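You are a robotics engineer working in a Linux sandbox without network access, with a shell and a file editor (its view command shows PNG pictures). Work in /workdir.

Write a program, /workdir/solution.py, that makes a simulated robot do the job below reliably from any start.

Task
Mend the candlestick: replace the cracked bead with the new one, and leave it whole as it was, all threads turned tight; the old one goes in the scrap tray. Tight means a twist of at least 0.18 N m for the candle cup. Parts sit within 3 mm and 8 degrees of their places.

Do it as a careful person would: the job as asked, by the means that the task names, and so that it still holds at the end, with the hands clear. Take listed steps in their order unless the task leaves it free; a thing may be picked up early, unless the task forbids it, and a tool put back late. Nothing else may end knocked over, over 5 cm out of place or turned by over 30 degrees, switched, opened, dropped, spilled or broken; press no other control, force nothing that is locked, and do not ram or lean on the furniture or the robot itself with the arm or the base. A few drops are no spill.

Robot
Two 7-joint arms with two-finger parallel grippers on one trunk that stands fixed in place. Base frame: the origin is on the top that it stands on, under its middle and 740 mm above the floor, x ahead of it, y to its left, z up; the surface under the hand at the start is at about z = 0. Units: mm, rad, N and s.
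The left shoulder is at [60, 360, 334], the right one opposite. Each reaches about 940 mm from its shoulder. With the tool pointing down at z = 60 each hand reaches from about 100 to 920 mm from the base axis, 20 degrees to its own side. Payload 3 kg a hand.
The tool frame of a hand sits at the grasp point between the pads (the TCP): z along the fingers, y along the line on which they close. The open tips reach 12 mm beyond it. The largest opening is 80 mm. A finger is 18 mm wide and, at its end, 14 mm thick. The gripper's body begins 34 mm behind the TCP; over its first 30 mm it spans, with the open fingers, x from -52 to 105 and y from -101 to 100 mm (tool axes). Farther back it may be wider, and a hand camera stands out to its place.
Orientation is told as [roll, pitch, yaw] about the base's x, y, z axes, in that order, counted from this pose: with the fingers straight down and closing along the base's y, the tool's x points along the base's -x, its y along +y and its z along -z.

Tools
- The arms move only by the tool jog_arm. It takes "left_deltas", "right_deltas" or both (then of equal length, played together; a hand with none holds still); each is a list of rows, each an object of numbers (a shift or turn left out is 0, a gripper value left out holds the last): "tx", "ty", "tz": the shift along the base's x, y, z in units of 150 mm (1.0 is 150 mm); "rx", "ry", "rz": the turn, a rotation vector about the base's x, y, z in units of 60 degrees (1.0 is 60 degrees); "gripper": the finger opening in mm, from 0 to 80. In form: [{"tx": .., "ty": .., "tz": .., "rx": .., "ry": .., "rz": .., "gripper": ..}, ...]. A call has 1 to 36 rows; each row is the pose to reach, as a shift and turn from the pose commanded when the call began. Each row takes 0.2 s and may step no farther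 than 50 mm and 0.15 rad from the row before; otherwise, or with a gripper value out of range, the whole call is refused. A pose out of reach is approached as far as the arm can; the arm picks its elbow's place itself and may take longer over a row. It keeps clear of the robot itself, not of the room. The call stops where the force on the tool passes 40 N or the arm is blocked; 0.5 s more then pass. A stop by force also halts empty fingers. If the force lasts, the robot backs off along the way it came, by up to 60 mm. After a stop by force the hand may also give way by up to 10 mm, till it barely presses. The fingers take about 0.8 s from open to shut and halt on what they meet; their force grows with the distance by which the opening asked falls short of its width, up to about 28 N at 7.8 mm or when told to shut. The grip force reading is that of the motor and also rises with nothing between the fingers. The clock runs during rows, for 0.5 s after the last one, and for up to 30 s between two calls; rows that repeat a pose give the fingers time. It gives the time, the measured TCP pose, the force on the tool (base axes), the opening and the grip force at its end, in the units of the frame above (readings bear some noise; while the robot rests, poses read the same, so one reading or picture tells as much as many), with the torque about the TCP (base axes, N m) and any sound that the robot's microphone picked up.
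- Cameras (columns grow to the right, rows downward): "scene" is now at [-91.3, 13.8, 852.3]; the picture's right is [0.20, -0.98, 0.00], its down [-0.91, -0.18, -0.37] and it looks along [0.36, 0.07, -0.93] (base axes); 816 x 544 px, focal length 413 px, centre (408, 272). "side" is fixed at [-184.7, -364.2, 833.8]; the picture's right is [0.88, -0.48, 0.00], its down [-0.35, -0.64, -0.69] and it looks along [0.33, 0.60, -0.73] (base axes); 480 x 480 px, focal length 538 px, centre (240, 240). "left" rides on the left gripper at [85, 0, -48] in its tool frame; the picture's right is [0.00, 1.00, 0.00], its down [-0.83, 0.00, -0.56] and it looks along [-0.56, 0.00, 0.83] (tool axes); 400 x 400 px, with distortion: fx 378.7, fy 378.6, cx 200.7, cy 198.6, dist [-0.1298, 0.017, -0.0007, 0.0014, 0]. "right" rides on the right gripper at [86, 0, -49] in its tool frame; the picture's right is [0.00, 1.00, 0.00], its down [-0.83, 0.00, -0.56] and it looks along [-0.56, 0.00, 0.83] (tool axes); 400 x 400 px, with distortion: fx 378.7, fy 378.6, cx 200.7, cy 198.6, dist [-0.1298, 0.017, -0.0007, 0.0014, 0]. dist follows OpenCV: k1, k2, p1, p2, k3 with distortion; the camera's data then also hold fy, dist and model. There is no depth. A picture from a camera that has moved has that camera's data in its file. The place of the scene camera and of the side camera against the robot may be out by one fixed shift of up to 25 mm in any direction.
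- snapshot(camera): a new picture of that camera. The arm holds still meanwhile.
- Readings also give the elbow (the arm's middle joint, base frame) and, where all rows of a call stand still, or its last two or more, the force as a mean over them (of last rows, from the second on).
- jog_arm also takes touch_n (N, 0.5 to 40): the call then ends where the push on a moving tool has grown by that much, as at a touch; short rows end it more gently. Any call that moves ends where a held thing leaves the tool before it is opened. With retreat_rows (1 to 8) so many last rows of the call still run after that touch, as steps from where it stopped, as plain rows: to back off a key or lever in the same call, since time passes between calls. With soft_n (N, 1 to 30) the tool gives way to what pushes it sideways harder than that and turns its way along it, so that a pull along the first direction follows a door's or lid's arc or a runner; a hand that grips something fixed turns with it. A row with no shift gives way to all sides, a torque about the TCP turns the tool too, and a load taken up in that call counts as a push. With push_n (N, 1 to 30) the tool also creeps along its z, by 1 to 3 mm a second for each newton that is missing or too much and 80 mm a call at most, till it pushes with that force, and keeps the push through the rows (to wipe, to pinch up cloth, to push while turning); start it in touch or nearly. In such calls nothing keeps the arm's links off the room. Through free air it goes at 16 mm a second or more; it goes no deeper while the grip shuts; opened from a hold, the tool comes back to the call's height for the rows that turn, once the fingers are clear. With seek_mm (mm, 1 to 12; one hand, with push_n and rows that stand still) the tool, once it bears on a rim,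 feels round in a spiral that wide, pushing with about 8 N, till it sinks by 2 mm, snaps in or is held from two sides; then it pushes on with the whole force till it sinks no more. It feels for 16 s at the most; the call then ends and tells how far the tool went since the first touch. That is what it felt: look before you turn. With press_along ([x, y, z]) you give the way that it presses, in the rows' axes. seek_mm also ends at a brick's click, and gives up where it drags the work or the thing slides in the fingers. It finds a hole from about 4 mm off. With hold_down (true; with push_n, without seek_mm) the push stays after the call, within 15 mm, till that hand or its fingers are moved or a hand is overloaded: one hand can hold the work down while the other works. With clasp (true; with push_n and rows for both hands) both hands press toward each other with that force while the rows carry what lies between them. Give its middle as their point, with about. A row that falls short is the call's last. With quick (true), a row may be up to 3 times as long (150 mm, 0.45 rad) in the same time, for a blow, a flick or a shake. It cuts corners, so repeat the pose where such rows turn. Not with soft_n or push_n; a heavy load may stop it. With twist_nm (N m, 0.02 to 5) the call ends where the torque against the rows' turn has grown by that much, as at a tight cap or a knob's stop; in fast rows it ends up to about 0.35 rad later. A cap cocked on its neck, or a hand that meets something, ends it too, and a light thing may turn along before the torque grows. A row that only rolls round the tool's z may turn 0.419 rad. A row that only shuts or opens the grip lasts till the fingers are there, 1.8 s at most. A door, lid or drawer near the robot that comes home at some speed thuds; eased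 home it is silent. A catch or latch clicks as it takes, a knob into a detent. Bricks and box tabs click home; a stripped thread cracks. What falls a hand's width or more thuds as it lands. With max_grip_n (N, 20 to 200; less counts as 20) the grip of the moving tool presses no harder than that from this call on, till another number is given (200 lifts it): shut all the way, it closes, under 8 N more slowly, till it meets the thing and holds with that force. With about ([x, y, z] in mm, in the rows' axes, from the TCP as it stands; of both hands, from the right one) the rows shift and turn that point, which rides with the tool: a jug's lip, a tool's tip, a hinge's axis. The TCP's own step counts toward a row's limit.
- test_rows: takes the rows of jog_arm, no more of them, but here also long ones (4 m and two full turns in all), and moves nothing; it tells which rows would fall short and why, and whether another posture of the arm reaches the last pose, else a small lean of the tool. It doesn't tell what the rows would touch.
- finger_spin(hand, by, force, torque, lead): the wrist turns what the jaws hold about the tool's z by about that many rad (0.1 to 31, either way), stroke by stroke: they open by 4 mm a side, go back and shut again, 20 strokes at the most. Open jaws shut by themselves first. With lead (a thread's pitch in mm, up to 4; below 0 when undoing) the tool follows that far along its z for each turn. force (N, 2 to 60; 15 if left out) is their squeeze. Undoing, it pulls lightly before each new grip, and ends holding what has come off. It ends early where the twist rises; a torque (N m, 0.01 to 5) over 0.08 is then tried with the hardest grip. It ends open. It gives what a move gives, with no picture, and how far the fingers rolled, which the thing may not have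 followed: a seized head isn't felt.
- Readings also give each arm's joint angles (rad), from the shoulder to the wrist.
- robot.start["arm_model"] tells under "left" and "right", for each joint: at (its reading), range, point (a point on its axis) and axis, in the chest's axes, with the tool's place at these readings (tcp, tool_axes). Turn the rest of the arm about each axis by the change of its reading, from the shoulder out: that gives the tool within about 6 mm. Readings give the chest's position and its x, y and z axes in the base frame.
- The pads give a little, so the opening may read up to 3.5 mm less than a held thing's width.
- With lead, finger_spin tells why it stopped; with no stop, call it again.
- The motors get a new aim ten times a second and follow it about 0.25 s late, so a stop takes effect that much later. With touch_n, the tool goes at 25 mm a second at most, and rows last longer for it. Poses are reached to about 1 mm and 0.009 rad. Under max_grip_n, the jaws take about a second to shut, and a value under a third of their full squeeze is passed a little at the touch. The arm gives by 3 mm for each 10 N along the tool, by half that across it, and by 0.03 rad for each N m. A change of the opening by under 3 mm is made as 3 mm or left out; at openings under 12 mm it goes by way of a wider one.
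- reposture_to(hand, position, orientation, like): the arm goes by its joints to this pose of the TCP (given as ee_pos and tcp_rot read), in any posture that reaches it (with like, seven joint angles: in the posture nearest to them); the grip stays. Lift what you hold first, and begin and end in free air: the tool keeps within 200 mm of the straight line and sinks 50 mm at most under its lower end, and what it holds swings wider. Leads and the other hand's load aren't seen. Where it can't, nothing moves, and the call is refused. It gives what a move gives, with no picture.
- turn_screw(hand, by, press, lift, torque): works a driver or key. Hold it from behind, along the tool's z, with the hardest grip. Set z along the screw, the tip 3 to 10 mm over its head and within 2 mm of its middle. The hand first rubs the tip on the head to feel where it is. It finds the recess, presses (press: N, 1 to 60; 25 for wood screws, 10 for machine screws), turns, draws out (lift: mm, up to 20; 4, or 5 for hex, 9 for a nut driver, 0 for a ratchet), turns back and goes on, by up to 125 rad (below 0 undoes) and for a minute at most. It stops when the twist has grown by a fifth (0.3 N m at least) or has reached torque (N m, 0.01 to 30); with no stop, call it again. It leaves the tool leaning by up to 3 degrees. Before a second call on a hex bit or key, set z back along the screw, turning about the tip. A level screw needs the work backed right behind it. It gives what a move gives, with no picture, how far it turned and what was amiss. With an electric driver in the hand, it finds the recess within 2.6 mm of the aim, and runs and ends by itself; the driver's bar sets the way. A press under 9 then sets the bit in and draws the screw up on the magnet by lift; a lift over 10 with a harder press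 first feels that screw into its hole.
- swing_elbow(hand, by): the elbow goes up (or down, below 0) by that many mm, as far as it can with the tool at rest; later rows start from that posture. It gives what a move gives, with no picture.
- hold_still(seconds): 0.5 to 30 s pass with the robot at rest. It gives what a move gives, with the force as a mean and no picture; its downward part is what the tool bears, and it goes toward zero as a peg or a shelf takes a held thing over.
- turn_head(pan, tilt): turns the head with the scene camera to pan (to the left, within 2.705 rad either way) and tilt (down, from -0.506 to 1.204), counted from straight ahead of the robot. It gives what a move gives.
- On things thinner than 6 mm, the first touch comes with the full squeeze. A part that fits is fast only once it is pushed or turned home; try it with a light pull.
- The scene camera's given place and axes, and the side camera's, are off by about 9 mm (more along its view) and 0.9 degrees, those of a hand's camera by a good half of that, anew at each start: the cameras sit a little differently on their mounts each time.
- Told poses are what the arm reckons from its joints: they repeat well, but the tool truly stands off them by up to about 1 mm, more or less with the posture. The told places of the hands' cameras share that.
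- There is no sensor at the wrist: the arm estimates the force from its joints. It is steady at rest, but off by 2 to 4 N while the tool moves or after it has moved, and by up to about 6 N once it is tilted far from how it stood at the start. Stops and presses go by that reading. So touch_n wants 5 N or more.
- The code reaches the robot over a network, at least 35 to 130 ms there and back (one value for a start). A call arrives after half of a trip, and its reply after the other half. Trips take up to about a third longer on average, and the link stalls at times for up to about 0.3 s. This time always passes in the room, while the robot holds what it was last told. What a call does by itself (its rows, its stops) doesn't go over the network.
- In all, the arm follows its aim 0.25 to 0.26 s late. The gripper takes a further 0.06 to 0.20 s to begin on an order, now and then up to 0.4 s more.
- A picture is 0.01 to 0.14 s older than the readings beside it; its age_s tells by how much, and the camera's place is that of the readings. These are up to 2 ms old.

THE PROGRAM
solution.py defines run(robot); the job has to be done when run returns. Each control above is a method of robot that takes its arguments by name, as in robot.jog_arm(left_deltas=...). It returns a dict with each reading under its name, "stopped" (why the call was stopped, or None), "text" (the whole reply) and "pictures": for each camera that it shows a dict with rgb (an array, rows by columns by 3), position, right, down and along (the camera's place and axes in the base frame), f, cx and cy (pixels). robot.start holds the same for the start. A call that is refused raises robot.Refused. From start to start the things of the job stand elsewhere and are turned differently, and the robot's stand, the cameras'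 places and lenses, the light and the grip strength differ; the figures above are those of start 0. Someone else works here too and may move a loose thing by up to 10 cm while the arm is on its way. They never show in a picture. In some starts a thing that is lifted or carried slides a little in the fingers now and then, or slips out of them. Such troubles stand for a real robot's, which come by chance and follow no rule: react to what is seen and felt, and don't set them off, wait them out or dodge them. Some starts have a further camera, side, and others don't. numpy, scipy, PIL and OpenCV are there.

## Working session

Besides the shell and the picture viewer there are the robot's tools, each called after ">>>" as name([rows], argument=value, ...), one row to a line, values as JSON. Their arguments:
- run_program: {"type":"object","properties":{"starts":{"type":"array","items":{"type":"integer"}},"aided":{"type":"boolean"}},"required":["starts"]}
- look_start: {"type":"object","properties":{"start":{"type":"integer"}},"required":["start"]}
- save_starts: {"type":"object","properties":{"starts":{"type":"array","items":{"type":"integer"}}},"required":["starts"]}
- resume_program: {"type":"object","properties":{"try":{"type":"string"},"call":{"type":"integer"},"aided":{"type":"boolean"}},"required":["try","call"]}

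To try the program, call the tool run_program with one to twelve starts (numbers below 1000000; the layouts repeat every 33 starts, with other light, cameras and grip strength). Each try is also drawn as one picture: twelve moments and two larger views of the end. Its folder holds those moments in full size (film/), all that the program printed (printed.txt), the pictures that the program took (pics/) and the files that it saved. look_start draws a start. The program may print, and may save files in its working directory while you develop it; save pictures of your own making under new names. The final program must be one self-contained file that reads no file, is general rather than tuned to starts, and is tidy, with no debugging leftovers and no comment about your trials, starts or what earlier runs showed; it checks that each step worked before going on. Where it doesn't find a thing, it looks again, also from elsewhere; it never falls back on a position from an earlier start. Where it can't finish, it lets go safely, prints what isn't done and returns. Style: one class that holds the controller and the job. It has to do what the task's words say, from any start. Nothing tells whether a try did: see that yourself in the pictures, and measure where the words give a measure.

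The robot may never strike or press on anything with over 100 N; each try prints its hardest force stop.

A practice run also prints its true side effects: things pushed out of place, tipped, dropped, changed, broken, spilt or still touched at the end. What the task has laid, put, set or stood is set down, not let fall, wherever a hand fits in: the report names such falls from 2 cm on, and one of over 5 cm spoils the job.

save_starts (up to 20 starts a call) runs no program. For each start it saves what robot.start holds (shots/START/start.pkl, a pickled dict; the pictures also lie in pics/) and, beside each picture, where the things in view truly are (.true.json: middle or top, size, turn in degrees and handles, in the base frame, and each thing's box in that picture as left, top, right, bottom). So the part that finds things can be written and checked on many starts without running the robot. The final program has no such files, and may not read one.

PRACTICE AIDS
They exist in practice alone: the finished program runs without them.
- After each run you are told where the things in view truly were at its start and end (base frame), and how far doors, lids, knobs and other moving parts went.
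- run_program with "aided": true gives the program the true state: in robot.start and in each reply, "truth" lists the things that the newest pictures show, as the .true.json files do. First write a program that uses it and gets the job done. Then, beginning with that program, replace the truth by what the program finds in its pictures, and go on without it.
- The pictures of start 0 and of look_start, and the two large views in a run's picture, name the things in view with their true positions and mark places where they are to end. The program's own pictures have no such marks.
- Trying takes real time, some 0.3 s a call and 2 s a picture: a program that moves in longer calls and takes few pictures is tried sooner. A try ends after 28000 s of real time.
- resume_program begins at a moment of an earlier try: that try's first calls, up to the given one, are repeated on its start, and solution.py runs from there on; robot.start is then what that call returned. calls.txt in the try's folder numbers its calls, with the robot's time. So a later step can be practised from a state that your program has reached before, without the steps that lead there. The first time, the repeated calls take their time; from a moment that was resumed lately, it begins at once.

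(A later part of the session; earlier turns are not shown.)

```bash
cd /workdir && cat src/c_see.py src/d_look.py
```

```text
    # ------------------------------------------------------------------ pictures

    @staticmethod
    def frame(axis):
        """The shortest turn that takes the vertical to axis."""
        pivot = np.cross(UP, axis) + [1e-9, 0, 0]
        angle = math.atan2(np.linalg.norm(pivot), axis[2])
        return Rotation.from_rotvec(pivot / np.linalg.norm(pivot) * angle).as_matrix()

    @staticmethod
    def ring(radius, height, count=16):
        angles = np.arange(count) * 2 * np.pi / count
        return np.stack([radius * np.cos(angles), radius * np.sin(angles), np.full(count, height)], 1)

    @staticmethod
    def grid(centre, radius, step):
        """A column of level points around centre."""
        ticks = np.arange(-radius, radius + step / 2, step)
        return centre + np.stack(np.meshgrid(ticks, ticks, [0]), -1).reshape(-1, 1, 3)

    def view(self, camera=None):
        """Take a picture and prepare it for the search of colours and edges."""
        camera = camera or self.hand
        view = dict(self.robot.snapshot(camera=camera)["pictures"][camera], camera=camera, likeness={})
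        view["axes"] = np.array([view["right"], view["down"], view["along"]], float).T
        view["rgb"] = np.asarray(view["rgb"], np.float32)
        soft = cv2.GaussianBlur(view["rgb"], (0, 0), 1.0) + 6
        view["light"] = soft.mean(2)
        chroma = np.log(soft[..., [0, 2]] / soft[..., 1:2])
        table = self.sample(chroma, self.project(view, self.grid(MIDDLE, 170, 8)))[:, 0]
        table = table[np.linalg.norm(table - TABLE_COLOUR, axis=1) < 0.12]
        if camera not in self.cast and len(table) > 150:
            self.cast[camera] = np.median(table, 0) - TABLE_COLOUR
        view["chroma"] = (chroma - self.cast.get(camera, 0)).astype(np.float32)
        view["blinds"] = []
        if camera in HANDS:
            (place, turn), gap = self.pose(), self.reading("opening") / 2
            finger = np.array([(x, gap + y, z) for x in (-11, 11) for y, z in ((0, 13), (16, 13), (0, -34), (30, -34))])
            view["blinds"] = [place + (finger * [1, side, 1]) @ turn.T for side in (-1, 1)]
        return view

    def likeness(self, view, name):
        """How much each pixel looks like the colour of a thing, from 0 to 1."""
        if name == "dark":
            return np.log(view["light"]) / -0.45
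        if name == "ground":
            return np.maximum(self.likeness(view, "table"), self.likeness(view, "tray"))
        if name not in view["likeness"]:
            a, b, spread = (np.array(value, np.float32) for value in COLOURS[name])
            along = ((view["chroma"] - a) @ (b - a) / ((b - a) @ (b - a))).clip(0, 1)
            off = view["chroma"] - a - along[..., None] * (b - a)
            view["likeness"][name] = np.exp(-(off ** 2).sum(2) / (2 * spread ** 2))
        return view["likeness"][name]

    def eye(self, view):
        """A camera's place and axes, with what has been learnt about its mount."""
        mount = self.mount[view["camera"]]
        return view["position"] + view["axes"] @ mount[:3], view["axes"] @ Rotation.from_rotvec(mount[3:]).as_matrix()

    def project(self, view, points):
        place, axes = self.eye(view)
        local = (points - place) @ axes
        x, y = (np.clip(local[..., k] / local[..., 2].clip(10, None), -1.3, 1.3) for k in (0, 1))
        k1, k2, p1, p2, k3 = view.get("dist", (0, 0, 0, 0, 0))
        r = x * x + y * y
        gain = 1 + r * (k1 + r * (k2 + r * k3))
        x, y = x * gain + 2 * p1 * x * y + p2 * (r + 2 * x * x), y * gain + p1 * (r + 2 * y * y) + 2 * p2 * x * y
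        return np.stack([view["f"] * x + view["cx"], view.get("fy", view["f"]) * y + view["cy"]], -1)

    @staticmethod
    def sample(image, pixels):
        """An image's values at a table of pixels; zero outside."""
        return cv2.remap(image, pixels.astype(np.float32), None, cv2.INTER_LINEAR)

    def stack_bodies(self, place, stack):
        """The candlestick with these parts on it, as (name, middle, axes) for each body."""
        bodies = [("foot", place, np.eye(3))] + [(name, place + PARTS[name]["seat"] * UP, np.eye(3)) for name in stack]
        return bodies + ([] if "cup" in stack else [("rod " + stack[-1], place, np.eye(3))])

    @staticmethod
    def pieces(name):
        if not name.startswith("rod"):
            return SHAPES[name]
        under = PARTS[name.split()[1]]
        return [[(3, under["seat"] + under["height"] / 2), (3, ROD_TOP - 0.8), (2.2, ROD_TOP)]]

    def outlines(self, view, bodies, others=()):
        """The visible outlines of bodies, which others may hide, and a mask of all that they cover.

        Each outline is (index of the body, points in its frame, normals in the picture, colour inside).
        """
        eye = self.eye(view)[0]
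        solids = [(np.linalg.norm(middle + axes[:, 2] * np.mean(piece, 0)[1] - eye), index, piece)
                  for index, (name, middle, axes) in enumerate([*bodies, *others]) for piece in self.pieces(name)]
        solids += [(0, None, blind) for blind in view["blinds"]]
        covered = np.zeros(view["light"].shape, np.uint8)
        found = []

        def add(index, loop, colour):
            pixels = self.project(view, middle + loop @ axes.T)
            length = np.r_[0, np.linalg.norm(np.roll(pixels, -1, 0) - pixels, axis=1).cumsum()]
            steps = np.linspace(0, length[-1], int(np.clip(length[-1] / 5, 16, 90)), endpoint=False)
            points, before, after = (np.stack([np.interp(steps + d, length[:-1], c, period=length[-1]) for c in loop.T], 1)
                                     for d in (0, -1.5, 1.5))
            at, before, after = (self.project(view, middle + p @ axes.T) for p in (points, before, after))
            normals = (after - before)[:, ::-1] * [1, -1]
            normals *= np.sign(((at - at.mean(0)) * normals).sum()) / (np.linalg.norm(normals, axis=1)[:, None] + 1e-9)
            seen = ((at > 2) & (at < np.array(covered.shape[::-1]) - 3)).all(1)
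            seen &= self.sample(covered, at[None])[0] == 0
            if seen.any():
                found.append((index, points[seen], normals[seen], colour))

        for _, index, piece in sorted(solids, key=lambda solid: solid[0]):
            if index is None:
                hull = cv2.convexHull(self.project(view, piece).astype(np.float32))[:, 0]
            else:
                name, middle, axes = [*bodies, *others][index]
                surface = np.concatenate([self.ring(radius, height, 64) for radius, height in piece])
                pixels = self.project(view, middle + surface @ axes.T).astype(np.float32)
                corners = cv2.convexHull(pixels, returnPoints=False)[:, 0]
                hull = pixels[corners]
                last = piece == self.pieces(name)[-1]
                if index < len(bodies) and np.ptp(hull, axis=0).min() > 1:
                    add(index, surface[corners], name if name in COLOURS else "dark" if name == "foot" else None)
                    for radius, height, inside, steep in RINGS.get(name.split()[0], ()) * last:
                        sight = (eye - middle) @ axes - height * UP
                        if sight[2] * np.sign(height) > steep * np.linalg.norm(sight):
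                            add(index, self.ring(radius, height, 64), inside)
            cv2.fillConvexPoly(covered, hull.round().astype(np.int32), 255)
            cv2.polylines(covered, [hull.round().astype(np.int32)], True, 255, 3)
        return found, covered

    def edges(self, view, pixels, normals, colour, reach):
        """The best edge within reach of each pixel along its normal: how far out, and whether it is clear."""
        steps = np.arange(-reach - 4, reach + 4.01, 0.5)
        rays = pixels[:, None] + steps[:, None] * normals[:, None]
        aside = normals[:, None, ::-1] * [1, -1]
        profile = np.mean([self.sample(view["rgb"], rays + aside * d) for d in (-1.2, 0, 1.2)], 0)
        profile = 255 * (profile / 255) ** 2
        slope = profile[:, 7:-5] - profile[:, 5:-7] + 0.6 * (profile[:, 8:-4] - profile[:, 4:-8])
        strength = np.linalg.norm(slope, axis=2)
        merit = strength / (2 * profile[:, 6:-6].mean(2) + 25) * np.exp(-0.3 * (steps[6:-6] / reach) ** 2)
        if colour in ("dark", "bright"):
            merit *= (slope.sum(2) > 0) == (colour == "dark")
        elif colour:
            like = self.sample(self.likeness(view, colour), rays)
            merit *= (0.35 + like[:, :-12]) * (1.2 - like[:, 12:])
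        inside = ((rays > 1) & (rays < np.array(view["light"].shape[::-1]) - 2)).all(2)
        merit *= inside[:, 4:-8] & inside[:, 8:-4]
        peaks = (strength[:, 1:-1] >= strength[:, :-2]) & (strength[:, 1:-1] > strength[:, 2:])
        rows, best = np.arange(len(pixels)), (merit[:, 1:-1] * peaks).argmax(1) + 1
        a, b, c = (strength[rows, best + d] for d in (-1, 0, 1))
        offset = steps[best + 6] + 0.25 * (c - a) / np.maximum(2 * b - a - c, 1e-6)
        return offset, peaks[rows, best - 1] & (merit[rows, best] > 0.05)

    def fit(self, views, build, spread, reaches=(7, 4, 2.5), others=()):
        """Fit the bodies that build(values) gives to the edges in views.

        spread tells how far each value may lie from zero. Gives the values, and for each body the
        share of its outline that was found in its place.
        """
        values = np.zeros(len(spread))
        for reach in reaches:
            bodies, marks = build(values), []
            for view in views:
                for index, points, normals, colour in self.outlines(view, bodies, others)[0]:
                    pixels = self.project(view, bodies[index][1] + points @ bodies[index][2].T)
                    offset, clear = self.edges(view, pixels, normals, colour, reach)
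                    marks.append((view, index, points, normals, (pixels * normals).sum(1) + offset, clear))

            def misses(values):
                bodies = build(values)
                return [(self.project(view, bodies[index][1] + points @ bodies[index][2].T) * normals).sum(1) - edge
                        for view, index, points, normals, edge, _ in marks]

            def errors(values):
                off = np.concatenate([[]] + [miss[mark[-1]] for miss, mark in zip(misses(values), marks)])
                scale = reach / 4
                return np.r_[np.sign(off) * scale * np.sqrt(np.log1p((off / scale) ** 2)), values / spread]

            values = least_squares(errors, values, x_scale=spread, max_nfev=15).x
        support = np.zeros((len(build(values)), 2))
        for miss, mark in zip(misses(values), marks):
            support[mark[1]] += len(miss), (mark[-1] & (abs(miss) < 1.4)).sum()
        return values, support[:, 1] / support[:, 0].clip(8)

    def bodies(self, but=None):
        """The candlestick, the loose parts and the held one as they are known, except but."""
        found = [(name, centre, self.frame(axis)) for name, (centre, axis) in self.loose.items() if name != but]
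        if self.stick is not None and but != "stick":
            found += self.stack_bodies(self.stick, self.stack)
        if self.held and but != self.held[0]:
            (name, centre, axis), (place, turn) = self.held, self.pose()
            found.append((name, place + turn @ centre, self.frame(turn @ axis)))
        return found

    def probes(self, name):
        """Sets of a colour, points about a thing's place that show it, and points that don't."""
        ring = self.ring
        if name == "stick":
            top = PARTS[self.stack[-1]]
            return [("dark", ring(45, 17), ring(60, 0)), ("table", ring(62, 0), ring(10, 51)),
                    (self.stack[-1], ring(0.75 * top["radius"], top["seat"] + 0.3 * top["height"]), ring(40, top["seat"]))]
        if name == "tray":
            edge = ring(2, 0, 24) + [0, 0, 1]
            edge[:, :2] /= abs(edge[:, :2]).max(1, keepdims=True)
            inner, outer = (edge * [TRAY[0] + d, TRAY[1] + d, 18] for d in (-6, 8))
            return [("tray", inner, outer), ("table", outer, inner)]
        if name == "leaflet":
            length, depth, height = LEAFLET
            edge = [(u, 0) for u in np.linspace(-1, 1, 12)] + [(u, v) for u in (-1, 1) for v in (0.1, 0.2, 0.3, 0.4)]
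            inner = np.array([(u * (length - 9), depth * (v - 0.96), height * (v + 0.04)) for u, v in edge])
            outer = np.array([(u * (length + 12), depth * (v - 1) - (0 if v else 12), height * v) for u, v in edge])
            return [("paper", inner, outer), ("table", outer, inner)]
        radius = PARTS[name]["radius"]
        inner, outer = np.r_[ring(0.72 * radius, 0, 12), ring(0.45 * radius, 0, 6)], ring(1.6 * radius, 0)
        return [(name, inner, outer), ("ground", outer, inner)]

    def locate(self, view, name, centre, radius):
        """Search a picture for a thing within radius of centre: its rough place, yaw and score."""
        free = (self.outlines(view, [], self.bodies(name))[1] == 0).astype(np.float32)
        probes = [(np.dstack([self.likeness(view, colour) * free, free]), *sides) for colour, *sides in self.probes(name)]
        yaws = {"tray": np.arange(12) * np.pi / 12, "leaflet": np.arange(-8, 9) * 0.08 - np.pi / 2}.get(name, np.zeros(1))
        step = {"tray": 9, "leaflet": 12}.get(name, max(3, radius / 80))
        for fine in (False, True):
            places, scores = self.grid(centre, radius, step), []
            for yaw in yaws:
                score = np.ones(len(places))
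                for thing, blank in self.blanks:
                    score *= (thing != name) | (np.linalg.norm(places[:, 0, :2] - blank[:2], axis=1) > 25)
                for image, *sides in probes:
                    inner, outer = (self.sample(image, self.project(view, places + side @ self.spin(2, yaw).T)).mean(1)
                                    for side in sides)
                    contrast = inner[:, 0] / (inner[:, 1] + 1e-6) - outer[:, 0] / (outer[:, 1] + 1e-6)
                    score = score * contrast.clip(0, 1.2) * (2.5 * np.minimum(inner[:, 1], outer[:, 1]) - 0.5).clip(0, 1)
                scores.append(score ** (1 / len(probes)))
            scores = np.array(scores)
            row, best = np.unravel_index(scores.argmax(), scores.shape)
            if fine:
                weight = (scores - 0.95 * scores.max()).clip(0) + 1e-12
                return weight.sum(0) @ places[:, 0] / weight.sum(), weight.sum(1) @ yaws / weight.sum(), scores.max()
            centre, radius, step = places[best, 0], 2 * step, step / 4
            yaws = yaws[row] + (np.arange(-4, 5) * (yaws[1] - yaws[0]) / 4 if len(yaws) > 1 else np.zeros(1))

    # ------------------------------------------------------------------ finding things

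    def watch(self, target, distance, lean, extra=0.0):
        """Take a picture of target with the hand's camera, from the side that is easiest."""
        turns = self.aim(YAWS, lean)
        places = target - turns @ (LENS + distance * SIGHT)
        ways = self.ways(places[:, None], turns[:, None], extra=extra)
        row = self.enter(way for way in ways if self.free_room(way[2], self.obstacles()) > 15)
        return self.view(), YAWS[row]

    def notice(self, view, name, centre=MIDDLE, radius=420):
        """Note where a picture shows a thing; tells whether it does."""
        height = PARTS[name]["height"] / 2 if name in PARTS else 0
        place, yaw, score = self.locate(view, name, np.array([*centre[:2], height]), radius)
        if score < 0.5:
            return False
        if name in PARTS:
            self.loose[name] = place, UP
        else:
            setattr(self, name, place if name == "stick" else (*place[:2], yaw))
        return True

    def survey(self):
        """Get both arms out of the way and look over the table from the head."""
        for self.hand in HANDS:
            self.stand_by()
        self.now = self.robot.turn_head(pan=0.0, tilt=1.2)
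        self.overview = self.view("scene")
        self.notice(self.overview, "leaflet", np.array([450.0, 50, 0]), 300)
        self.lost = [name for name in ("stick", "tray", "new") if not self.notice(self.overview, name)]
        if self.stick is not None:
            self.take_over(min(HANDS, key=self.handicap))

    def handicap(self, hand):
        """What it costs an arm to work at the candlestick."""
        self.hand = hand
        turns = self.aim(YAWS, PARTS["cracked"]["lean"])
        paths = self.paths(np.tile(self.stick + PARTS["cracked"]["seat"] * UP, (len(YAWS), 1)), turns, 100)
        ways = self.strokes(1)[0], self.ways(paths, turns[:, None], "cracked", 60)
        return sum(way[0][0] if way else 50 for way in ways) + self.stick[1] * SHOULDER[hand][1] / 40000

    def take_over(self, hand):
        """Go on with this hand, the other standing by."""
        self.hand = HANDS[1 - HANDS.index(hand)]
        self.stand_by()
        self.hand = hand

    def lookouts(self):
        """Pictures in which to search, from more and more places."""
        yield self.view()
        self.stand_by()
        yield self.view("scene")
        for x, y in ((90, 0), (250, -180), (250, 180), (60, 190), (60, -190), (330, 0), (300, 400), (300, -400)):
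            try:
                yield self.watch(np.array([x, y, 0.0]), 380, 0.7)[0]
            except LookupError:
                continue

    def search(self, name):
        """Find a thing that isn't where it was thought to be."""
        if name in PARTS and self.on_rod(name):
            self.stack.append(name)
        elif not any(self.notice(view, name) for view in self.lookouts()):
            self.blanks = []
            raise RuntimeError(f"can't find {NAMES[name]}")
        self.lost.remove(name)

    def miss(self, name, place):
        """Give a thing up for lost, as it isn't at place."""
        self.loose.pop(name, None)
        self.lost.insert(0, name)
        self.blanks.append((name, place))
        raise RuntimeError(f"{NAMES[name]} isn't where it was")

    def on_rod(self, name):
        """Whether a part has dropped onto the rod."""
        if self.stick is None or PARTS[name]["seat"] != PARTS[FOUND[len(self.stack)]]["seat"]:
            return False
        view = self.watch(self.stick + 110 * UP, 220, 0.0)[0]
        return self.fit_stick([view], self.stack + [name], (14, 7, 4, 2.5))[1][len(self.stack) + 1] > 0.55

    def fit_stick(self, views, stack, reaches, lift=1e-3, mount=False):
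        """Fit the candlestick, its parts with their play on the rod, and if asked the camera's mount."""
        def build(values):
            if mount:
                self.mount[self.hand] = values[-6:]
            bodies = self.stack_bodies(self.stick + values[:3], stack)
            for k, name in enumerate(stack):
                play = [*values[4 + 2 * k:6 + 2 * k], values[3] * (name == "cup")]
                bodies[k + 1] = name, bodies[k + 1][1] + play, np.eye(3)
            return bodies

        spread = [10, 10, lift, 3] + [0.4, 0.4] * len(stack) + [5, 5, 5, 0.01, 0.01, 0.01] * mount
        values, support = self.fit(views, build, np.array(spread), reaches, self.bodies("stick"))
        return build(values), support

    def sight_stick(self, view):
        """Measure the candlestick; gives the middle of its top part."""
        for again in (False, True):
            if again and not self.notice(view, "stick", self.stick, 130):
                break
            bodies, support = self.fit_stick([view], self.stack, (14, 7, 4, 2.5))
            if support[len(self.stack)] > 0.45 and np.sort(support)[-2] > 0.45:
                self.stick = bodies[0][1] * [1, 1, 0]
                return bodies[len(self.stack)][1]
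        return self.miss("stick", self.stick)

    def calibrate(self):
        """Learn how the hand's camera sits from several views of the candlestick, and right the survey."""
        surveyed, views, yaws = self.stick, [], []
        for height, distance, lean in ((120, 235, 0.0), (135, 200, 0.0), (150, 180, 0.6), (160, 150, 0.0)):
            alike = sum(np.maximum(np.cos(YAWS - yaw) + 0.4, 0) for yaw in yaws) if lean == 0 else 0
            view, yaw = self.watch(self.stick + height * UP, distance, lean, 3 * alike)
            if not views and not self.notice(view, "stick", self.stick, 130):
                self.miss("stick", self.stick)
            views.append(view)
            yaws += [yaw] * (lean == 0)
        bodies, support = self.fit_stick(views, self.stack, (24, 14, 8, 4, 2.5), mount=True)
        self.check(np.median(support) > 0.6, "the views of the candlestick don't agree")
        self.stick = bodies[0][1] * [1, 1, 0]
        shift = self.stick - surveyed
        if not self.calibrated and np.linalg.norm(shift) < 55:
            self.mount["scene"][:3] = shift @ self.overview["axes"]
            self.notice(self.overview, "leaflet", np.array([450.0, 50, 0]), 300)
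            for name in {"tray", "new"} - set(self.lost):
                self.notice(self.overview, name)
        self.calibrated.add(self.hand)

    def resting(self, name, place, axis):
        """The middle of a part that lies at place with its axis so, on the table or in the tray."""
        level = max(radius * math.hypot(*axis[:2]) - height * axis[2] for piece in SHAPES[name] for radius, height in piece)
        return np.array([*place[:2], level + TRAY[3] * self.in_tray(place)])

    def in_tray(self, place, margin=0):
        if self.tray is None:
            return False
        local = (place[:2] - self.tray[:2]) @ self.spin(2, self.tray[2])[:2, :2]
        return bool((abs(local) < np.array(TRAY[:2]) - margin).all())

    def sight_loose(self, view, name):
        """Measure where a loose part lies and how; gives its middle and its axis."""
        if not self.notice(view, name, self.loose[name][0], 130):
            self.miss(name, self.loose[name][0])
        place, others = self.loose[name][0], self.bodies(name)

        def attempt(start, tilt):
            def build(values):
                axis = self.frame(start) @ Rotation.from_rotvec([*values[2:], 0]).apply(UP)
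                return [(name, self.resting(name, place + [*values[:2], 0], axis), self.frame(axis))]

            values, support = self.fit([view], build, np.array([8, 8, tilt, tilt]), (20, 10, 5, 2.5), others)
            _, centre, axes = build(values)[0]
            return support[0], centre, axes[:, 2]

        best = attempt(UP, 1e-4)
        if best[0] < 0.82:
            starts = [self.spin(2, yaw) @ self.spin(1, tilt) @ UP for yaw in YAWS[::2] for tilt in (0.5, 0.95, 1.5)]
            tilted = max((attempt(start, 0.3) for start in starts), key=lambda found: found[0])
            best = tilted if tilted[0] > best[0] + 0.08 and tilted[2][2] < 0.98 else best
        if best[0] < 0.45:
            self.miss(name, place)
        self.loose[name] = best[1:]
        return best[1:]

    def sight_held(self, view):
        """Measure how the held part sits between the fingers; tells whether it could be made out."""
        (name, centre, axis), (place, turn) = self.held, self.pose()

        def posed(values):
            return centre + values[:3], Rotation.from_rotvec([values[3], values[4], 0]).apply(axis)

        def build(values):
            middle, along = posed(values)
            return [(name, place + turn @ middle, self.frame(turn @ along))]

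        values, support = self.fit([view], build, np.array([3, 1, 3, 0.01, 0.1]), (24, 12, 6, 3))
        if support[0] > 0.45:
            self.held = name, *posed(values)
        return support[0] > 0.45
```

```bash
cd /workdir && cat src/e_job.py dev/log.py dev/sh.sh dev/rec.py
```

```text
    # ------------------------------------------------------------------ handling the parts

    @staticmethod
    def paths(places, turns, rise=0):
        """For each pose, the tool's path in along its own axis and then straight up by rise."""
        back = turns[:, :, 2] * BACK_OFF
        ups = [places + height * UP for height in np.linspace(0, rise, 4)[1:] if rise]
        return np.stack([places - back, places - back / 2, places, *ups], 1)

    @staticmethod
    def finger_drop(turns):
        """How far the fingers' lowest corner lies under the TCP."""
        return 9 * abs(turns[..., 2, 0]) + 20 * abs(turns[..., 2, 1]) - 12 * turns[..., 2, 2]

    def grasp(self, name, centre, turns):
        """Where the TCP goes to take a part, high enough for the fingers to clear the table."""
        places = centre - turns @ PARTS[name]["hold"]
        floor = centre[2] - self.resting(name, centre, self.loose.get(name, (None, UP))[1])[2] + TRAY[3] * self.in_tray(centre)
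        places[..., 2] = np.maximum(places[..., 2], floor + self.finger_drop(turns) + 2.5)
        return places

    def holding(self):
        return -5 < self.reading("opening") - PARTS[self.held[0]]["width"] < 1.5

    def seize(self, name, centre, axis, turn):
        """Go in from the look-out pose and shut the fingers on a part."""
        place = self.grasp(name, centre, turn)
        self.grip(PARTS[name]["width"] + 20)
        self.settle(place - BACK_OFF * turn[:, 2], turn, 2)
        if not self.slide(place, turn, 6, touch_n=10) and self.settle(place, turn):
            self.grip(0)
            here, axes = self.pose()
            self.held = name, (centre - here) @ axes * [1, 0, 1], axis @ axes
            if self.holding():
                return
        self.let_go(name)
        raise RuntimeError(f"the fingers missed {NAMES[name]}")

    def let_go(self, name):
        """Open the fingers and draw them back along their own line."""
        self.grip(PARTS[name]["width"] + 14)
        self.held = None
        place, turn = self.pose()
        self.slide(place - BACK_OFF * turn[:, 2], step=15)

    def take_bead(self, name):
        """Lift the top bead off the rod."""
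        part = PARTS[name]
        planned, turns = self.stick + part["seat"] * UP, self.aim(YAWS, part["lean"])
        rise = ROD_TOP + 12 + part["height"] / 2 - part["seat"]
        paths = self.paths(self.grasp(name, planned, turns), turns, rise)
        turn = turns[self.enter(self.ways(paths, turns[:, None], name, part["width"] + 20))]
        centre = self.sight_stick(self.view())
        if np.linalg.norm(centre - planned) > 6:
            return
        self.seize(name, centre, UP, turn)
        self.stack.pop()
        self.check(not self.slide(self.pose()[0] + rise * UP, turn, 7), f"{NAMES[name]} didn't come off cleanly")

    def pick(self, name):
        """Take up a loose part, as nearly as can be in the way that the rod needs."""
        part, (planned, axis) = PARTS[name], self.loose[name]
        heading = math.atan2(axis[1], axis[0])
        turns = self.aim(YAWS[:, None] + heading, np.array([-0.4, -0.2, 0, 0.35, 0.7, 0.85, 1.0])).reshape(-1, 3, 3)
        along = axis @ turns
        agreement = along @ (UP @ self.aim(0, part["lean"]))
        askew = np.arccos((agreement if name == "cup" else abs(agreement)).clip(-1, 1))
        turns, askew = turns[abs(along[:, 1]) < 0.15], askew[abs(along[:, 1]) < 0.15]
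        paths = self.paths(self.grasp(name, planned, turns), turns)
        turn = turns[self.enter(self.ways(paths, turns[:, None], name, part["width"] + 20, 12 * askew))]
        centre, seen = self.sight_loose(self.view(), name)
        if np.linalg.norm(centre - planned) > 6 or abs(seen @ axis) < 0.97:
            return
        if name != "cup" and seen @ turn @ (UP @ self.aim(0, part["lean"])) < 0:
            seen = -seen
        self.seize(name, centre, seen, turn)
        del self.loose[name]
        self.check(not self.slide(self.pose()[0] - BACK_OFF * turn[:, 2], step=12), f"{NAMES[name]} didn't come up cleanly")

    def uprights(self, yaws, tilts=(0.0,)):
        """Tool axes that hold the part upright or tilted so, and the tilt of each."""
        axis = self.held[2]
        level = self.aim(0, math.atan2(axis[0], -axis[2]))
        level = self.frame(level @ axis).T @ level
        turns = self.spin(2, np.asarray(yaws)[:, None]) @ self.spin(1, np.array(tilts)) @ level
        return turns.reshape(-1, 3, 3), np.tile(tilts, len(yaws))

    def landing(self, spot, turn):
        """Where the TCP stands when the held part rests at spot."""
        name, centre, axis = self.held
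        place = self.resting(name, spot, turn @ axis) - turn @ centre
        place[2] = max(place[2], TRAY[3] * self.in_tray(spot) + self.finger_drop(turn) + 0.5)
        return place

    def carry(self, spots, costs):
        """Bring the held part over the best of some spots; gives that spot and the tool's axes."""
        for tilts in ((0.0,), (-0.25, 0.25, -0.5, 0.5), (-0.75, 0.75, -1.0, 1.0, -1.4, 1.4)):
            turns, tilts = self.uprights(YAWS[::2] if len(spots) > 3 else YAWS, tilts)
            places = np.array([self.landing(spot, turn) for spot in spots for turn in turns])
            extra, turns = np.add.outer(costs, 8 * abs(tilts)).ravel(), np.tile(turns, (len(spots), 1, 1))
            ways = self.ways(self.paths(places, turns), turns[:, None], None, PARTS[self.held[0]]["width"] + 14, extra)
            if ways:
                break
        row = self.enter(ways)
        return spots[row * len(spots) // len(turns)], turns[row]

    def set_down(self, spot, turn):
        """Lower the held part till it rests at spot, let go of it and see how it lies."""
        name = self.held[0]
        place = self.landing(spot, turn)
        if not self.slide(place - 9 * turn[:, 2] + 2 * UP, turn, 12, touch_n=14):
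            self.slide(np.array([*place[:2], place[2] + 3]), turn, 5, touch_n=10)
            self.slide(place - 0.7 * UP, turn, 1.5, touch_n=6)
        self.check(self.holding(), f"{NAMES[name]} has left the fingers")
        if self.pose()[0][2] > place[2] + 12:
            self.slide(place - BACK_OFF * turn[:, 2], turn)
            raise RuntimeError(f"something is in the way of {NAMES[name]}")
        self.let_go(name)
        self.loose[name] = self.resting(name, spot, UP), UP
        self.sight_loose(self.view(), name)

    def bare(self, view, spots, radius):
        """Whether a picture shows nothing but the table's top around each spot."""
        patch = np.concatenate([self.ring(radius * share, 0) for share in (0.3, 0.65, 1)])
        return (self.sample(self.likeness(view, "table"), self.project(view, spots[:, None] + patch)) > 0.15).mean(1) > 0.93

    def park(self):
        """Stand the held part on a free spot of the table."""
        spots = self.grid(MIDDLE + [40, 0, 0], 330, 30)[:, 0]
        spots = spots[self.bare(self.overview, spots, 50)]
        room = self.gaps(np.c_[spots + 20 * UP, np.zeros(len(spots))], self.obstacles())
        for centre in [blank for thing, blank in self.blanks if thing == "spot"]:
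            room = np.minimum(room, np.linalg.norm(spots - centre, axis=1))
        if "new" in self.loose:
            room = np.minimum(room, np.linalg.norm(spots - self.loose["new"][0], axis=1) - 50)
        free = (room > 45) & np.array([not self.in_tray(spot) for spot in spots])
        costs = np.linalg.norm(spots - self.stick, axis=1) / 70 + 150 / room.clip(1, 90)
        best = [i for i in np.argsort(costs) if free[i]][:30:3]
        self.check(best, "no spot of the table is free")
        spot, turn = self.carry(spots[best], costs[best])
        view = self.view()
        if not self.bare(view, spot[None], 26)[0]:
            self.blanks.append(("spot", spot))
            for name in ["tray", *self.loose]:
                self.notice(view, name, spot, 100)
            return
        self.sight_held(view)
        self.set_down(spot, turn)

    def scrap(self):
        """Lay the cracked bead in the tray."""
        planned = np.array([*self.tray[:2], 0])
        shifts = np.array([[0.0, 0, 0], [22, 0, 0], [-22, 0, 0]]) @ self.spin(2, self.tray[2]).T
        spot, turn = self.carry(planned + shifts, np.array([0, 1.5, 1.5]))
        view = self.view()
        if not self.notice(view, "tray", planned, 130):
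            self.miss("tray", planned)
        if np.linalg.norm(self.tray[:2] - planned[:2]) > 5:
            return
        self.sight_held(view)
        self.set_down(spot + [*self.tray[:2], 0] - planned, turn)

    def fit_for_rod(self):
        """Whether the held part sits so between the fingers that it can go on the rod."""
        name, _, axis = self.held
        return axis @ (UP @ self.aim(0, PARTS[name]["lean"])) > math.cos(0.06 if name == "cup" else 0.2)

    def over_rod(self, turn, gap):
        """Where the TCP stands when the held part's lower opening is gap over the rod's tip."""
        name, centre, axis = self.held
        return self.stick + (ROD_TOP + gap) * UP - turn @ (centre - axis * PARTS[name]["height"] / 2)

    def thread(self):
        """Bring the held part over the rod and lower it to its seat."""
        name, part, planned = self.held[0], PARTS[self.held[0]], self.stick
        depth = ROD_TOP + part["height"] / 2 - part["seat"] - THREAD * (name == "cup")
        turns = self.uprights(YAWS)[0]
        hover = self.over_rod(turns, 10)
        aside = hover - 32 * turns[:, :, 0] * [1, 1, 0] / np.linalg.norm(turns[:, :2, 0], axis=1)[:, None]
        paths = np.concatenate([aside[:, None], self.paths(self.over_rod(turns, -depth), turns, depth + 10)[:, ::-1]], 1)
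        self.enter(self.ways(paths, turns[:, None], self.stack[-1], part["width"] + 14))
        view = self.view()
        made_out = self.sight_held(view)
        self.sight_stick(view)
        if not (made_out and self.fit_for_rod()) or self.misses % 4 == 3:
            self.misses += 1
            return self.park()
        if np.linalg.norm(self.stick - planned) > 6:
            return None
        turn = self.pose()[1]
        turn = self.frame(turn @ self.held[2]).T @ turn
        nudge = 0.9 * self.spin(2, 2.4 * self.misses)[:, 0] * (self.misses > 0)
        tip = self.over_rod(turn, 0) + nudge
        self.check(not self.slide(tip + 10 * UP, turn) and self.settle(tip + 3 * UP, turn, 0.25), "can't get over the rod")
        self.slide(tip - min(depth + 1.5, 9) * UP, turn, 1.5, touch_n=6)
        if tip[2] - self.pose()[0][2] < 3:
            self.misses += 1
            self.slide(tip + 10 * UP, turn, 6)
            raise RuntimeError(f"{NAMES[name]} didn't find the rod")
        for _ in range(3):
            if self.pose()[0][2] > tip[2] - depth + 1.5:
                self.slide(tip - depth * UP, turn, 5, touch_n=10)
        self.check(self.holding(), f"{NAMES[name]} has left the fingers")
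        self.misses = 0
        self.stack.append(name)
        self.let_go(name)
        self.sight_stick(self.view())
        return None

    # ------------------------------------------------------------------ the cup's thread

    def strokes(self, sense):
        """The ways to turn the cup by the widest stroke that the arm can make, and that stroke."""
        place = self.stick + (PARTS["cup"]["seat"] + PARTS["cup"]["hold"][2]) * UP
        for span in (np.pi, 2.1, 1.2):
            angles = np.r_[0, 0, np.linspace(0, span + 0.15, math.ceil(span / 0.4) + 1)]
            heights = np.r_[BACK_OFF, BACK_OFF / 2, angles[2:] * 0]
            paths = np.tile(place + heights[:, None] * UP, (len(YAWS), 1, 1))
            ways = self.ways(paths, self.aim(YAWS[:, None] + sense * angles, 0.0), "cup", 50, 3 * (np.pi - span))
            if ways:
                break
        return ways, span

    def seize_cup(self, sense):
        """Take hold of the cup on the rod, ready for a stroke; gives the stroke and the pose."""
        for _ in range(3):
            planned, (ways, span) = self.stick, self.strokes(sense)
            turn = self.aim(YAWS[self.enter(ways)], 0.0)
            centre = self.sight_stick(self.view())
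            if np.linalg.norm(self.stick - planned) < 6:
                self.seize("cup", centre, UP, turn)
                self.held = None
                return span, self.grasp("cup", centre, turn), turn
        raise RuntimeError("the candlestick keeps moving")

    def regrip(self, place, turn, sense):
        """Open, roll back to the start of the stroke and shut on the cup again."""
        self.grip(PARTS["cup"]["width"] + 16)
        swept = sense * Rotation.from_matrix(self.pose()[1] @ turn.T).as_rotvec()[2]
        self.roll(-sense * ((swept + 1) % (2 * np.pi) - 1), 0.4)
        self.check(self.settle(place, turn), "can't get back to the cup")
        self.grip(0)
        self.check(-5 < self.reading("opening") - PARTS["cup"]["width"] < 1.5, "the fingers missed the cup")

    def unscrew(self):
        """Turn the cup off, pressing the foot to the table so that it stays, and lift it."""
        span, place, turn = self.seize_cup(1)
        try:
            for turns in (THREAD + 0.5, 1, 1, 1):
                for stroke in range(math.ceil(turns * 2 * np.pi / span - 0.01)):
                    if stroke or turns == 1:
                        self.regrip(place, turn, 1)
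                    self.check(not self.roll(span, 0.3, 3, push_n=11), "the cup won't turn")
                    place = place + (span / (2 * np.pi) * UP if turns > 1 else 0)
                if self.comes_off():
                    return
            raise RuntimeError("the cup doesn't come off")
        finally:
            if not self.held:
                self.let_go("cup")

    def comes_off(self):
        """Lift the cup a little and see whether the candlestick stays behind; if so, lift it clear."""
        start, turn = self.pose()
        for _ in range(2):
            self.slide(start + 12 * UP, turn, 3)
        self.held = "cup", np.array(PARTS["cup"]["hold"], float), UP @ turn
        view, standing = self.view(), self.stick
        support = []
        for self.stick in (standing + 10 * UP, standing):
            support.append(self.fit_stick([view], self.stack[:-1], (7, 4, 2.5))[1][:-1].sum())
        if support[0] > support[1]:
            self.held = None
            self.slide(start, turn, 2, touch_n=10)
            return False
        self.stack.pop()
        self.slide(start + 30 * UP, turn, 8)
        return True

    def torque(self):
        self.now = self.robot.hold_still(seconds=0.6)
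        return self.reading("moment")[2]

    def tighten(self):
        """Screw the cup down till the fingers slip on it, and check the twist and the seat."""
        span, place, turn = self.seize_cup(-1)
        try:
            for stroke in range(math.ceil((THREAD + 3) * 2 * np.pi / span)):
                if stroke:
                    self.regrip(place, turn, -1)
                if self.roll(-span, 0.25, 3, push_n=11, twist_nm=0.15):
                    self.regrip(place, turn, -1)
                    self.roll(-0.45, 0.08, 3, push_n=11)
                    loaded = self.torque()
                    self.grip(PARTS["cup"]["width"] + 16)
                    twist = loaded - self.torque()
                    if twist > 0.22:
                        break
            else:
                raise RuntimeError("the cup doesn't come tight")
        finally:
            self.let_go("cup")
        height = self.sight_stick(self.view())[2]
        self.check(abs(height - PARTS["cup"]["seat"]) < 2.2, "the cup isn't down on its seat")
        print(f"The cup is tight with {twist:.2f} N m.")
        self.tight = True

    # ------------------------------------------------------------------ the job

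    def next_step(self):
        """Do what the state of the work calls for."""
        if self.held and not self.holding():
            self.lost.insert(0, self.held[0])
            self.held = None
        if "cracked" in self.loose:
            self.scrapped = self.in_tray(self.loose["cracked"][0], 15)
        due = MENDED[len(self.stack)] if self.scrapped and len(self.stack) < len(MENDED) else None
        if self.overview is None:
            self.survey()
        elif "stick" in self.lost:
            self.search("stick")
        elif self.hand not in self.calibrated:
            self.calibrate()
        elif self.lost:
            self.search(self.lost[0])
        elif self.held and self.held[0] == "cracked":
            self.scrap()
        elif self.held and self.held[0] == due and self.fit_for_rod():
            self.thread()
        elif self.held:
            self.park()
        elif "cracked" in self.stack and self.stack[-1] == "cup":
            self.unscrew()
        elif "cracked" in self.stack:
            self.take_bead(self.stack[-1])
        elif not self.scrapped:
            self.pick("cracked")
        elif due:
            self.pick(due)
        else:
            self.tighten()

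    def run(self):
        troubles = 0
        for _ in range(90):
            if self.tight or troubles > 14:
                break
            try:
                self.next_step()
            except (RuntimeError, LookupError, self.robot.Refused) as trouble:
                print(f"Trouble: {trouble}.")
                troubles += 1
        self.stand_by()


def run(robot):
    Mender(robot).run()


import pickle, time, traceback
TRUE = {"new": "bead", "cracked": "cracked bead", "flat": "flat bead", "small": "small bead", "cup": "candle cup", "large": "large bead", "stick": "candlestick foot", "tray": "scrap tray"}
class Spy:
    def __init__(s, robot):
        s.r = robot; s.start = robot.start; s.Refused = robot.Refused; s.truth = {}; s.n = 0; s.pics = 0; s.recs = []; s.m = None; s.clock = 0; s.note(robot.start)
    def note(s, rep):
        s.clock = rep.get("clock", s.clock)
        for t in rep.get("truth", ()): s.truth[t["name"]] = t
        s.fresh = {t["name"] for t in rep.get("truth", ())}
    def __getattr__(s, name):
        def call(**k):
            s.n += 1
            try: rep = getattr(s.r, name)(**k)
            except s.Refused as e:
                print(f"      [{s.n}] {name} REFUSED {e}"); raise
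            s.note(rep); h = s.m.hand
            if name == "snapshot":
                s.pics += 1; m = s.m
                p = dict(rep["pictures"][k["camera"]])
                s.recs.append(dict(n=s.n, cam=k["camera"], pic=p, now={a: b for a, b in m.now.items() if a not in ("pictures", "arm_model")}, truth=dict(s.truth), hand=h, held=m.held, stack=list(m.stack), stick=m.stick, loose=dict(m.loose), tray=m.tray, mount={a: b.copy() for a, b in m.mount.items()}, cast=dict(m.cast)))
                print(f"      [{s.n}] picture {s.pics} {k['camera']}")
            elif rep.get("stopped") or "sound" in rep.get("text", "") or "push_n" in k or "touch_n" in k or name == "hold_still":
                extra = {a: b for a, b in k.items() if not a.endswith("deltas") and a not in ("like", "position", "orientation")}
                snd = [l for l in rep.get("text", "").split("\n") if "sound" in l]
                print(f"      [{s.n}] {name} {extra} p{rep[h + '_ee_pos']} yaw {rep[h + '_tcp_rot'][2]:.2f} F{rep[h + '_contact_force']} M{rep[h + '_moment']} op {rep[h + '_opening']} {str(rep.get('stopped'))[:110]} {snd or ''}" + (" foot " + s.show("stick") + " cup " + s.show("cup") if "push_n" in k else ""))
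            return rep
        return call
    def show(s, name):
        t = s.truth.get(TRUE[name])
        return "?" if not t else f"{[int(v) for v in t.get('centre') or t.get('top')]} y{t['yaw']:.0f} t{t.get('tilt')}" + ("" if TRUE[name] in s.fresh else " (old)")
def brief(v):
    if isinstance(v, (tuple, list)): return "(" + ", ".join(brief(x) for x in v) + ")"
    if isinstance(v, np.ndarray): return str(np.round(v, 2).tolist()) if v.size < 12 else "array"
    if isinstance(v, dict): return "view"
    return f"{v:.2f}" if isinstance(v, float) else str(v)
def wrap(name, top):
    f = getattr(Mender, name)
    def g(m, *a, **k):
        s = m.robot
        if top: print(f"[{s.n}] t={s.clock:.0f} cpu={time.process_time():.0f} {name} {brief(a)} {m.hand}")
        r = f(m, *a, **k)
        if name == "fit": print(f"      fit {np.round(r[0], 2).tolist()} support {np.round(r[1], 2).tolist()}") if len(r[0]) != 4 or a[2][2] < .1 else None
        elif name == "locate": print(f"      locate {a[1]} {brief(r)} true {s.show(a[1]) if a[1] in TRUE else ''}")
        elif name == "sight_stick": print(f"   stick {brief(m.stick)} top {brief(r)} true {s.show('stick')} {s.show(m.stack[-1])}")
        elif name == "sight_loose": print(f"   loose {a[1]} {brief(r)} true {s.show(a[1])}")
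        elif name == "sight_held":
            p, R = m.pose(); print(f"   held {r} {brief(m.held)} world {brief(p + R @ m.held[1])} tilt {math.degrees(math.acos(min(1, (R @ m.held[2])[2]))):.1f} true {s.show(m.held[0])}")
        elif name == "seize": print(f"   seized {brief(m.held)} op {m.reading('opening')} grip {m.reading('grip_force')} true {s.show(a[0])} foot {s.show('stick')}")
        elif name == "enter": print(f"   entered row {r} q {brief(m.joints())} p {brief(m.pose()[0])} t={s.clock:.0f}")
        elif name == "calibrate": print("   mount", np.round(m.mount[m.hand], 4).tolist(), "stick", brief(m.stick), "true", s.show("stick"), "tray", brief(m.tray), s.show("tray"), "new", brief(m.loose.get("new")), s.show("new"))
        elif name == "handicap": print("   handicap", a[0], brief(r))
        elif name == "route" and (r is None or len(r) > 1): print("      route", r and len(r))
        return r
    setattr(Mender, name, g)
for _n in ("survey", "search", "calibrate", "scrap", "thread", "park", "unscrew", "take_bead", "pick", "tighten", "comes_off", "stand_by"): wrap(_n, True)
for _n in ("fit", "locate", "sight_stick", "sight_loose", "sight_held", "seize", "enter", "handicap", "route"): wrap(_n, False)
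def run(robot):
    spy = Spy(robot); m = spy.m = Mender(spy)
    try:
        if "prepare" in globals(): prepare(m)
        m.run()
    except Exception: traceback.print_exc(file=__import__("sys").stdout)
    finally:
        print("END t", spy.clock, "calls", spy.n, "pics", spy.pics, {k: spy.show(k) for k in TRUE}); pickle.dump(spy.recs, open("data.pkl", "wb"))
#!/bin/bash
sed 's/stopped in row \([0-9]*\) ([a-z]* hand): the torque grew by the amount asked; the commanded pose is now the measured one/TW\1/; s/stopped in row \([0-9]*\) ([a-z]* hand): the force on the tool changed by as much as was asked[^[]*/TOUCH\1/; s/jog_arm //; s/^ *//; s/, /,/g' runs/$1/printed.txt | grep -v "^route 2" | cut -c1-${2:-220}
from vload import *
def restore(run,k):
    recs=pickle.load(open(f'/workdir/runs/{run}/data.pkl','rb')) if isinstance(run,str) else run
    r=recs[k-1]; m=new(0); m.now=r['now']; m.hand=r['hand']; m.held=r['held']; m.stack=list(r['stack']); m.stick=r['stick']; m.loose=dict(r['loose']); m.tray=r['tray']; m.mount={a:b.copy() for a,b in r['mount'].items()}; m.cast=dict(r['cast'])
    m.robot.pic=r['pic']; m.truth=r['truth']; return m,m.view(r['cam'])
if __name__=='__main__':
    recs=pickle.load(open(f'/workdir/runs/{sys.argv[1]}/data.pkl','rb')); ims=[]
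    for k in sys.argv[2:]:
        m,v=restore(recs,int(k))
        if m.held: print(k,m.sight_held(v),m.held)
        try: m.sight_stick(v) if np.linalg.norm(m.pose()[0][:2]-m.stick[:2])<60 else None
        except RuntimeError as e: print(e)
        im=draw(m,v,m.bodies(),k=1.6); cv2.putText(im,k,(5,20),0,.7,(0,255,255),2); ims.append(cv2.resize(im,(640,640)))
    sheet(ims,3)
```

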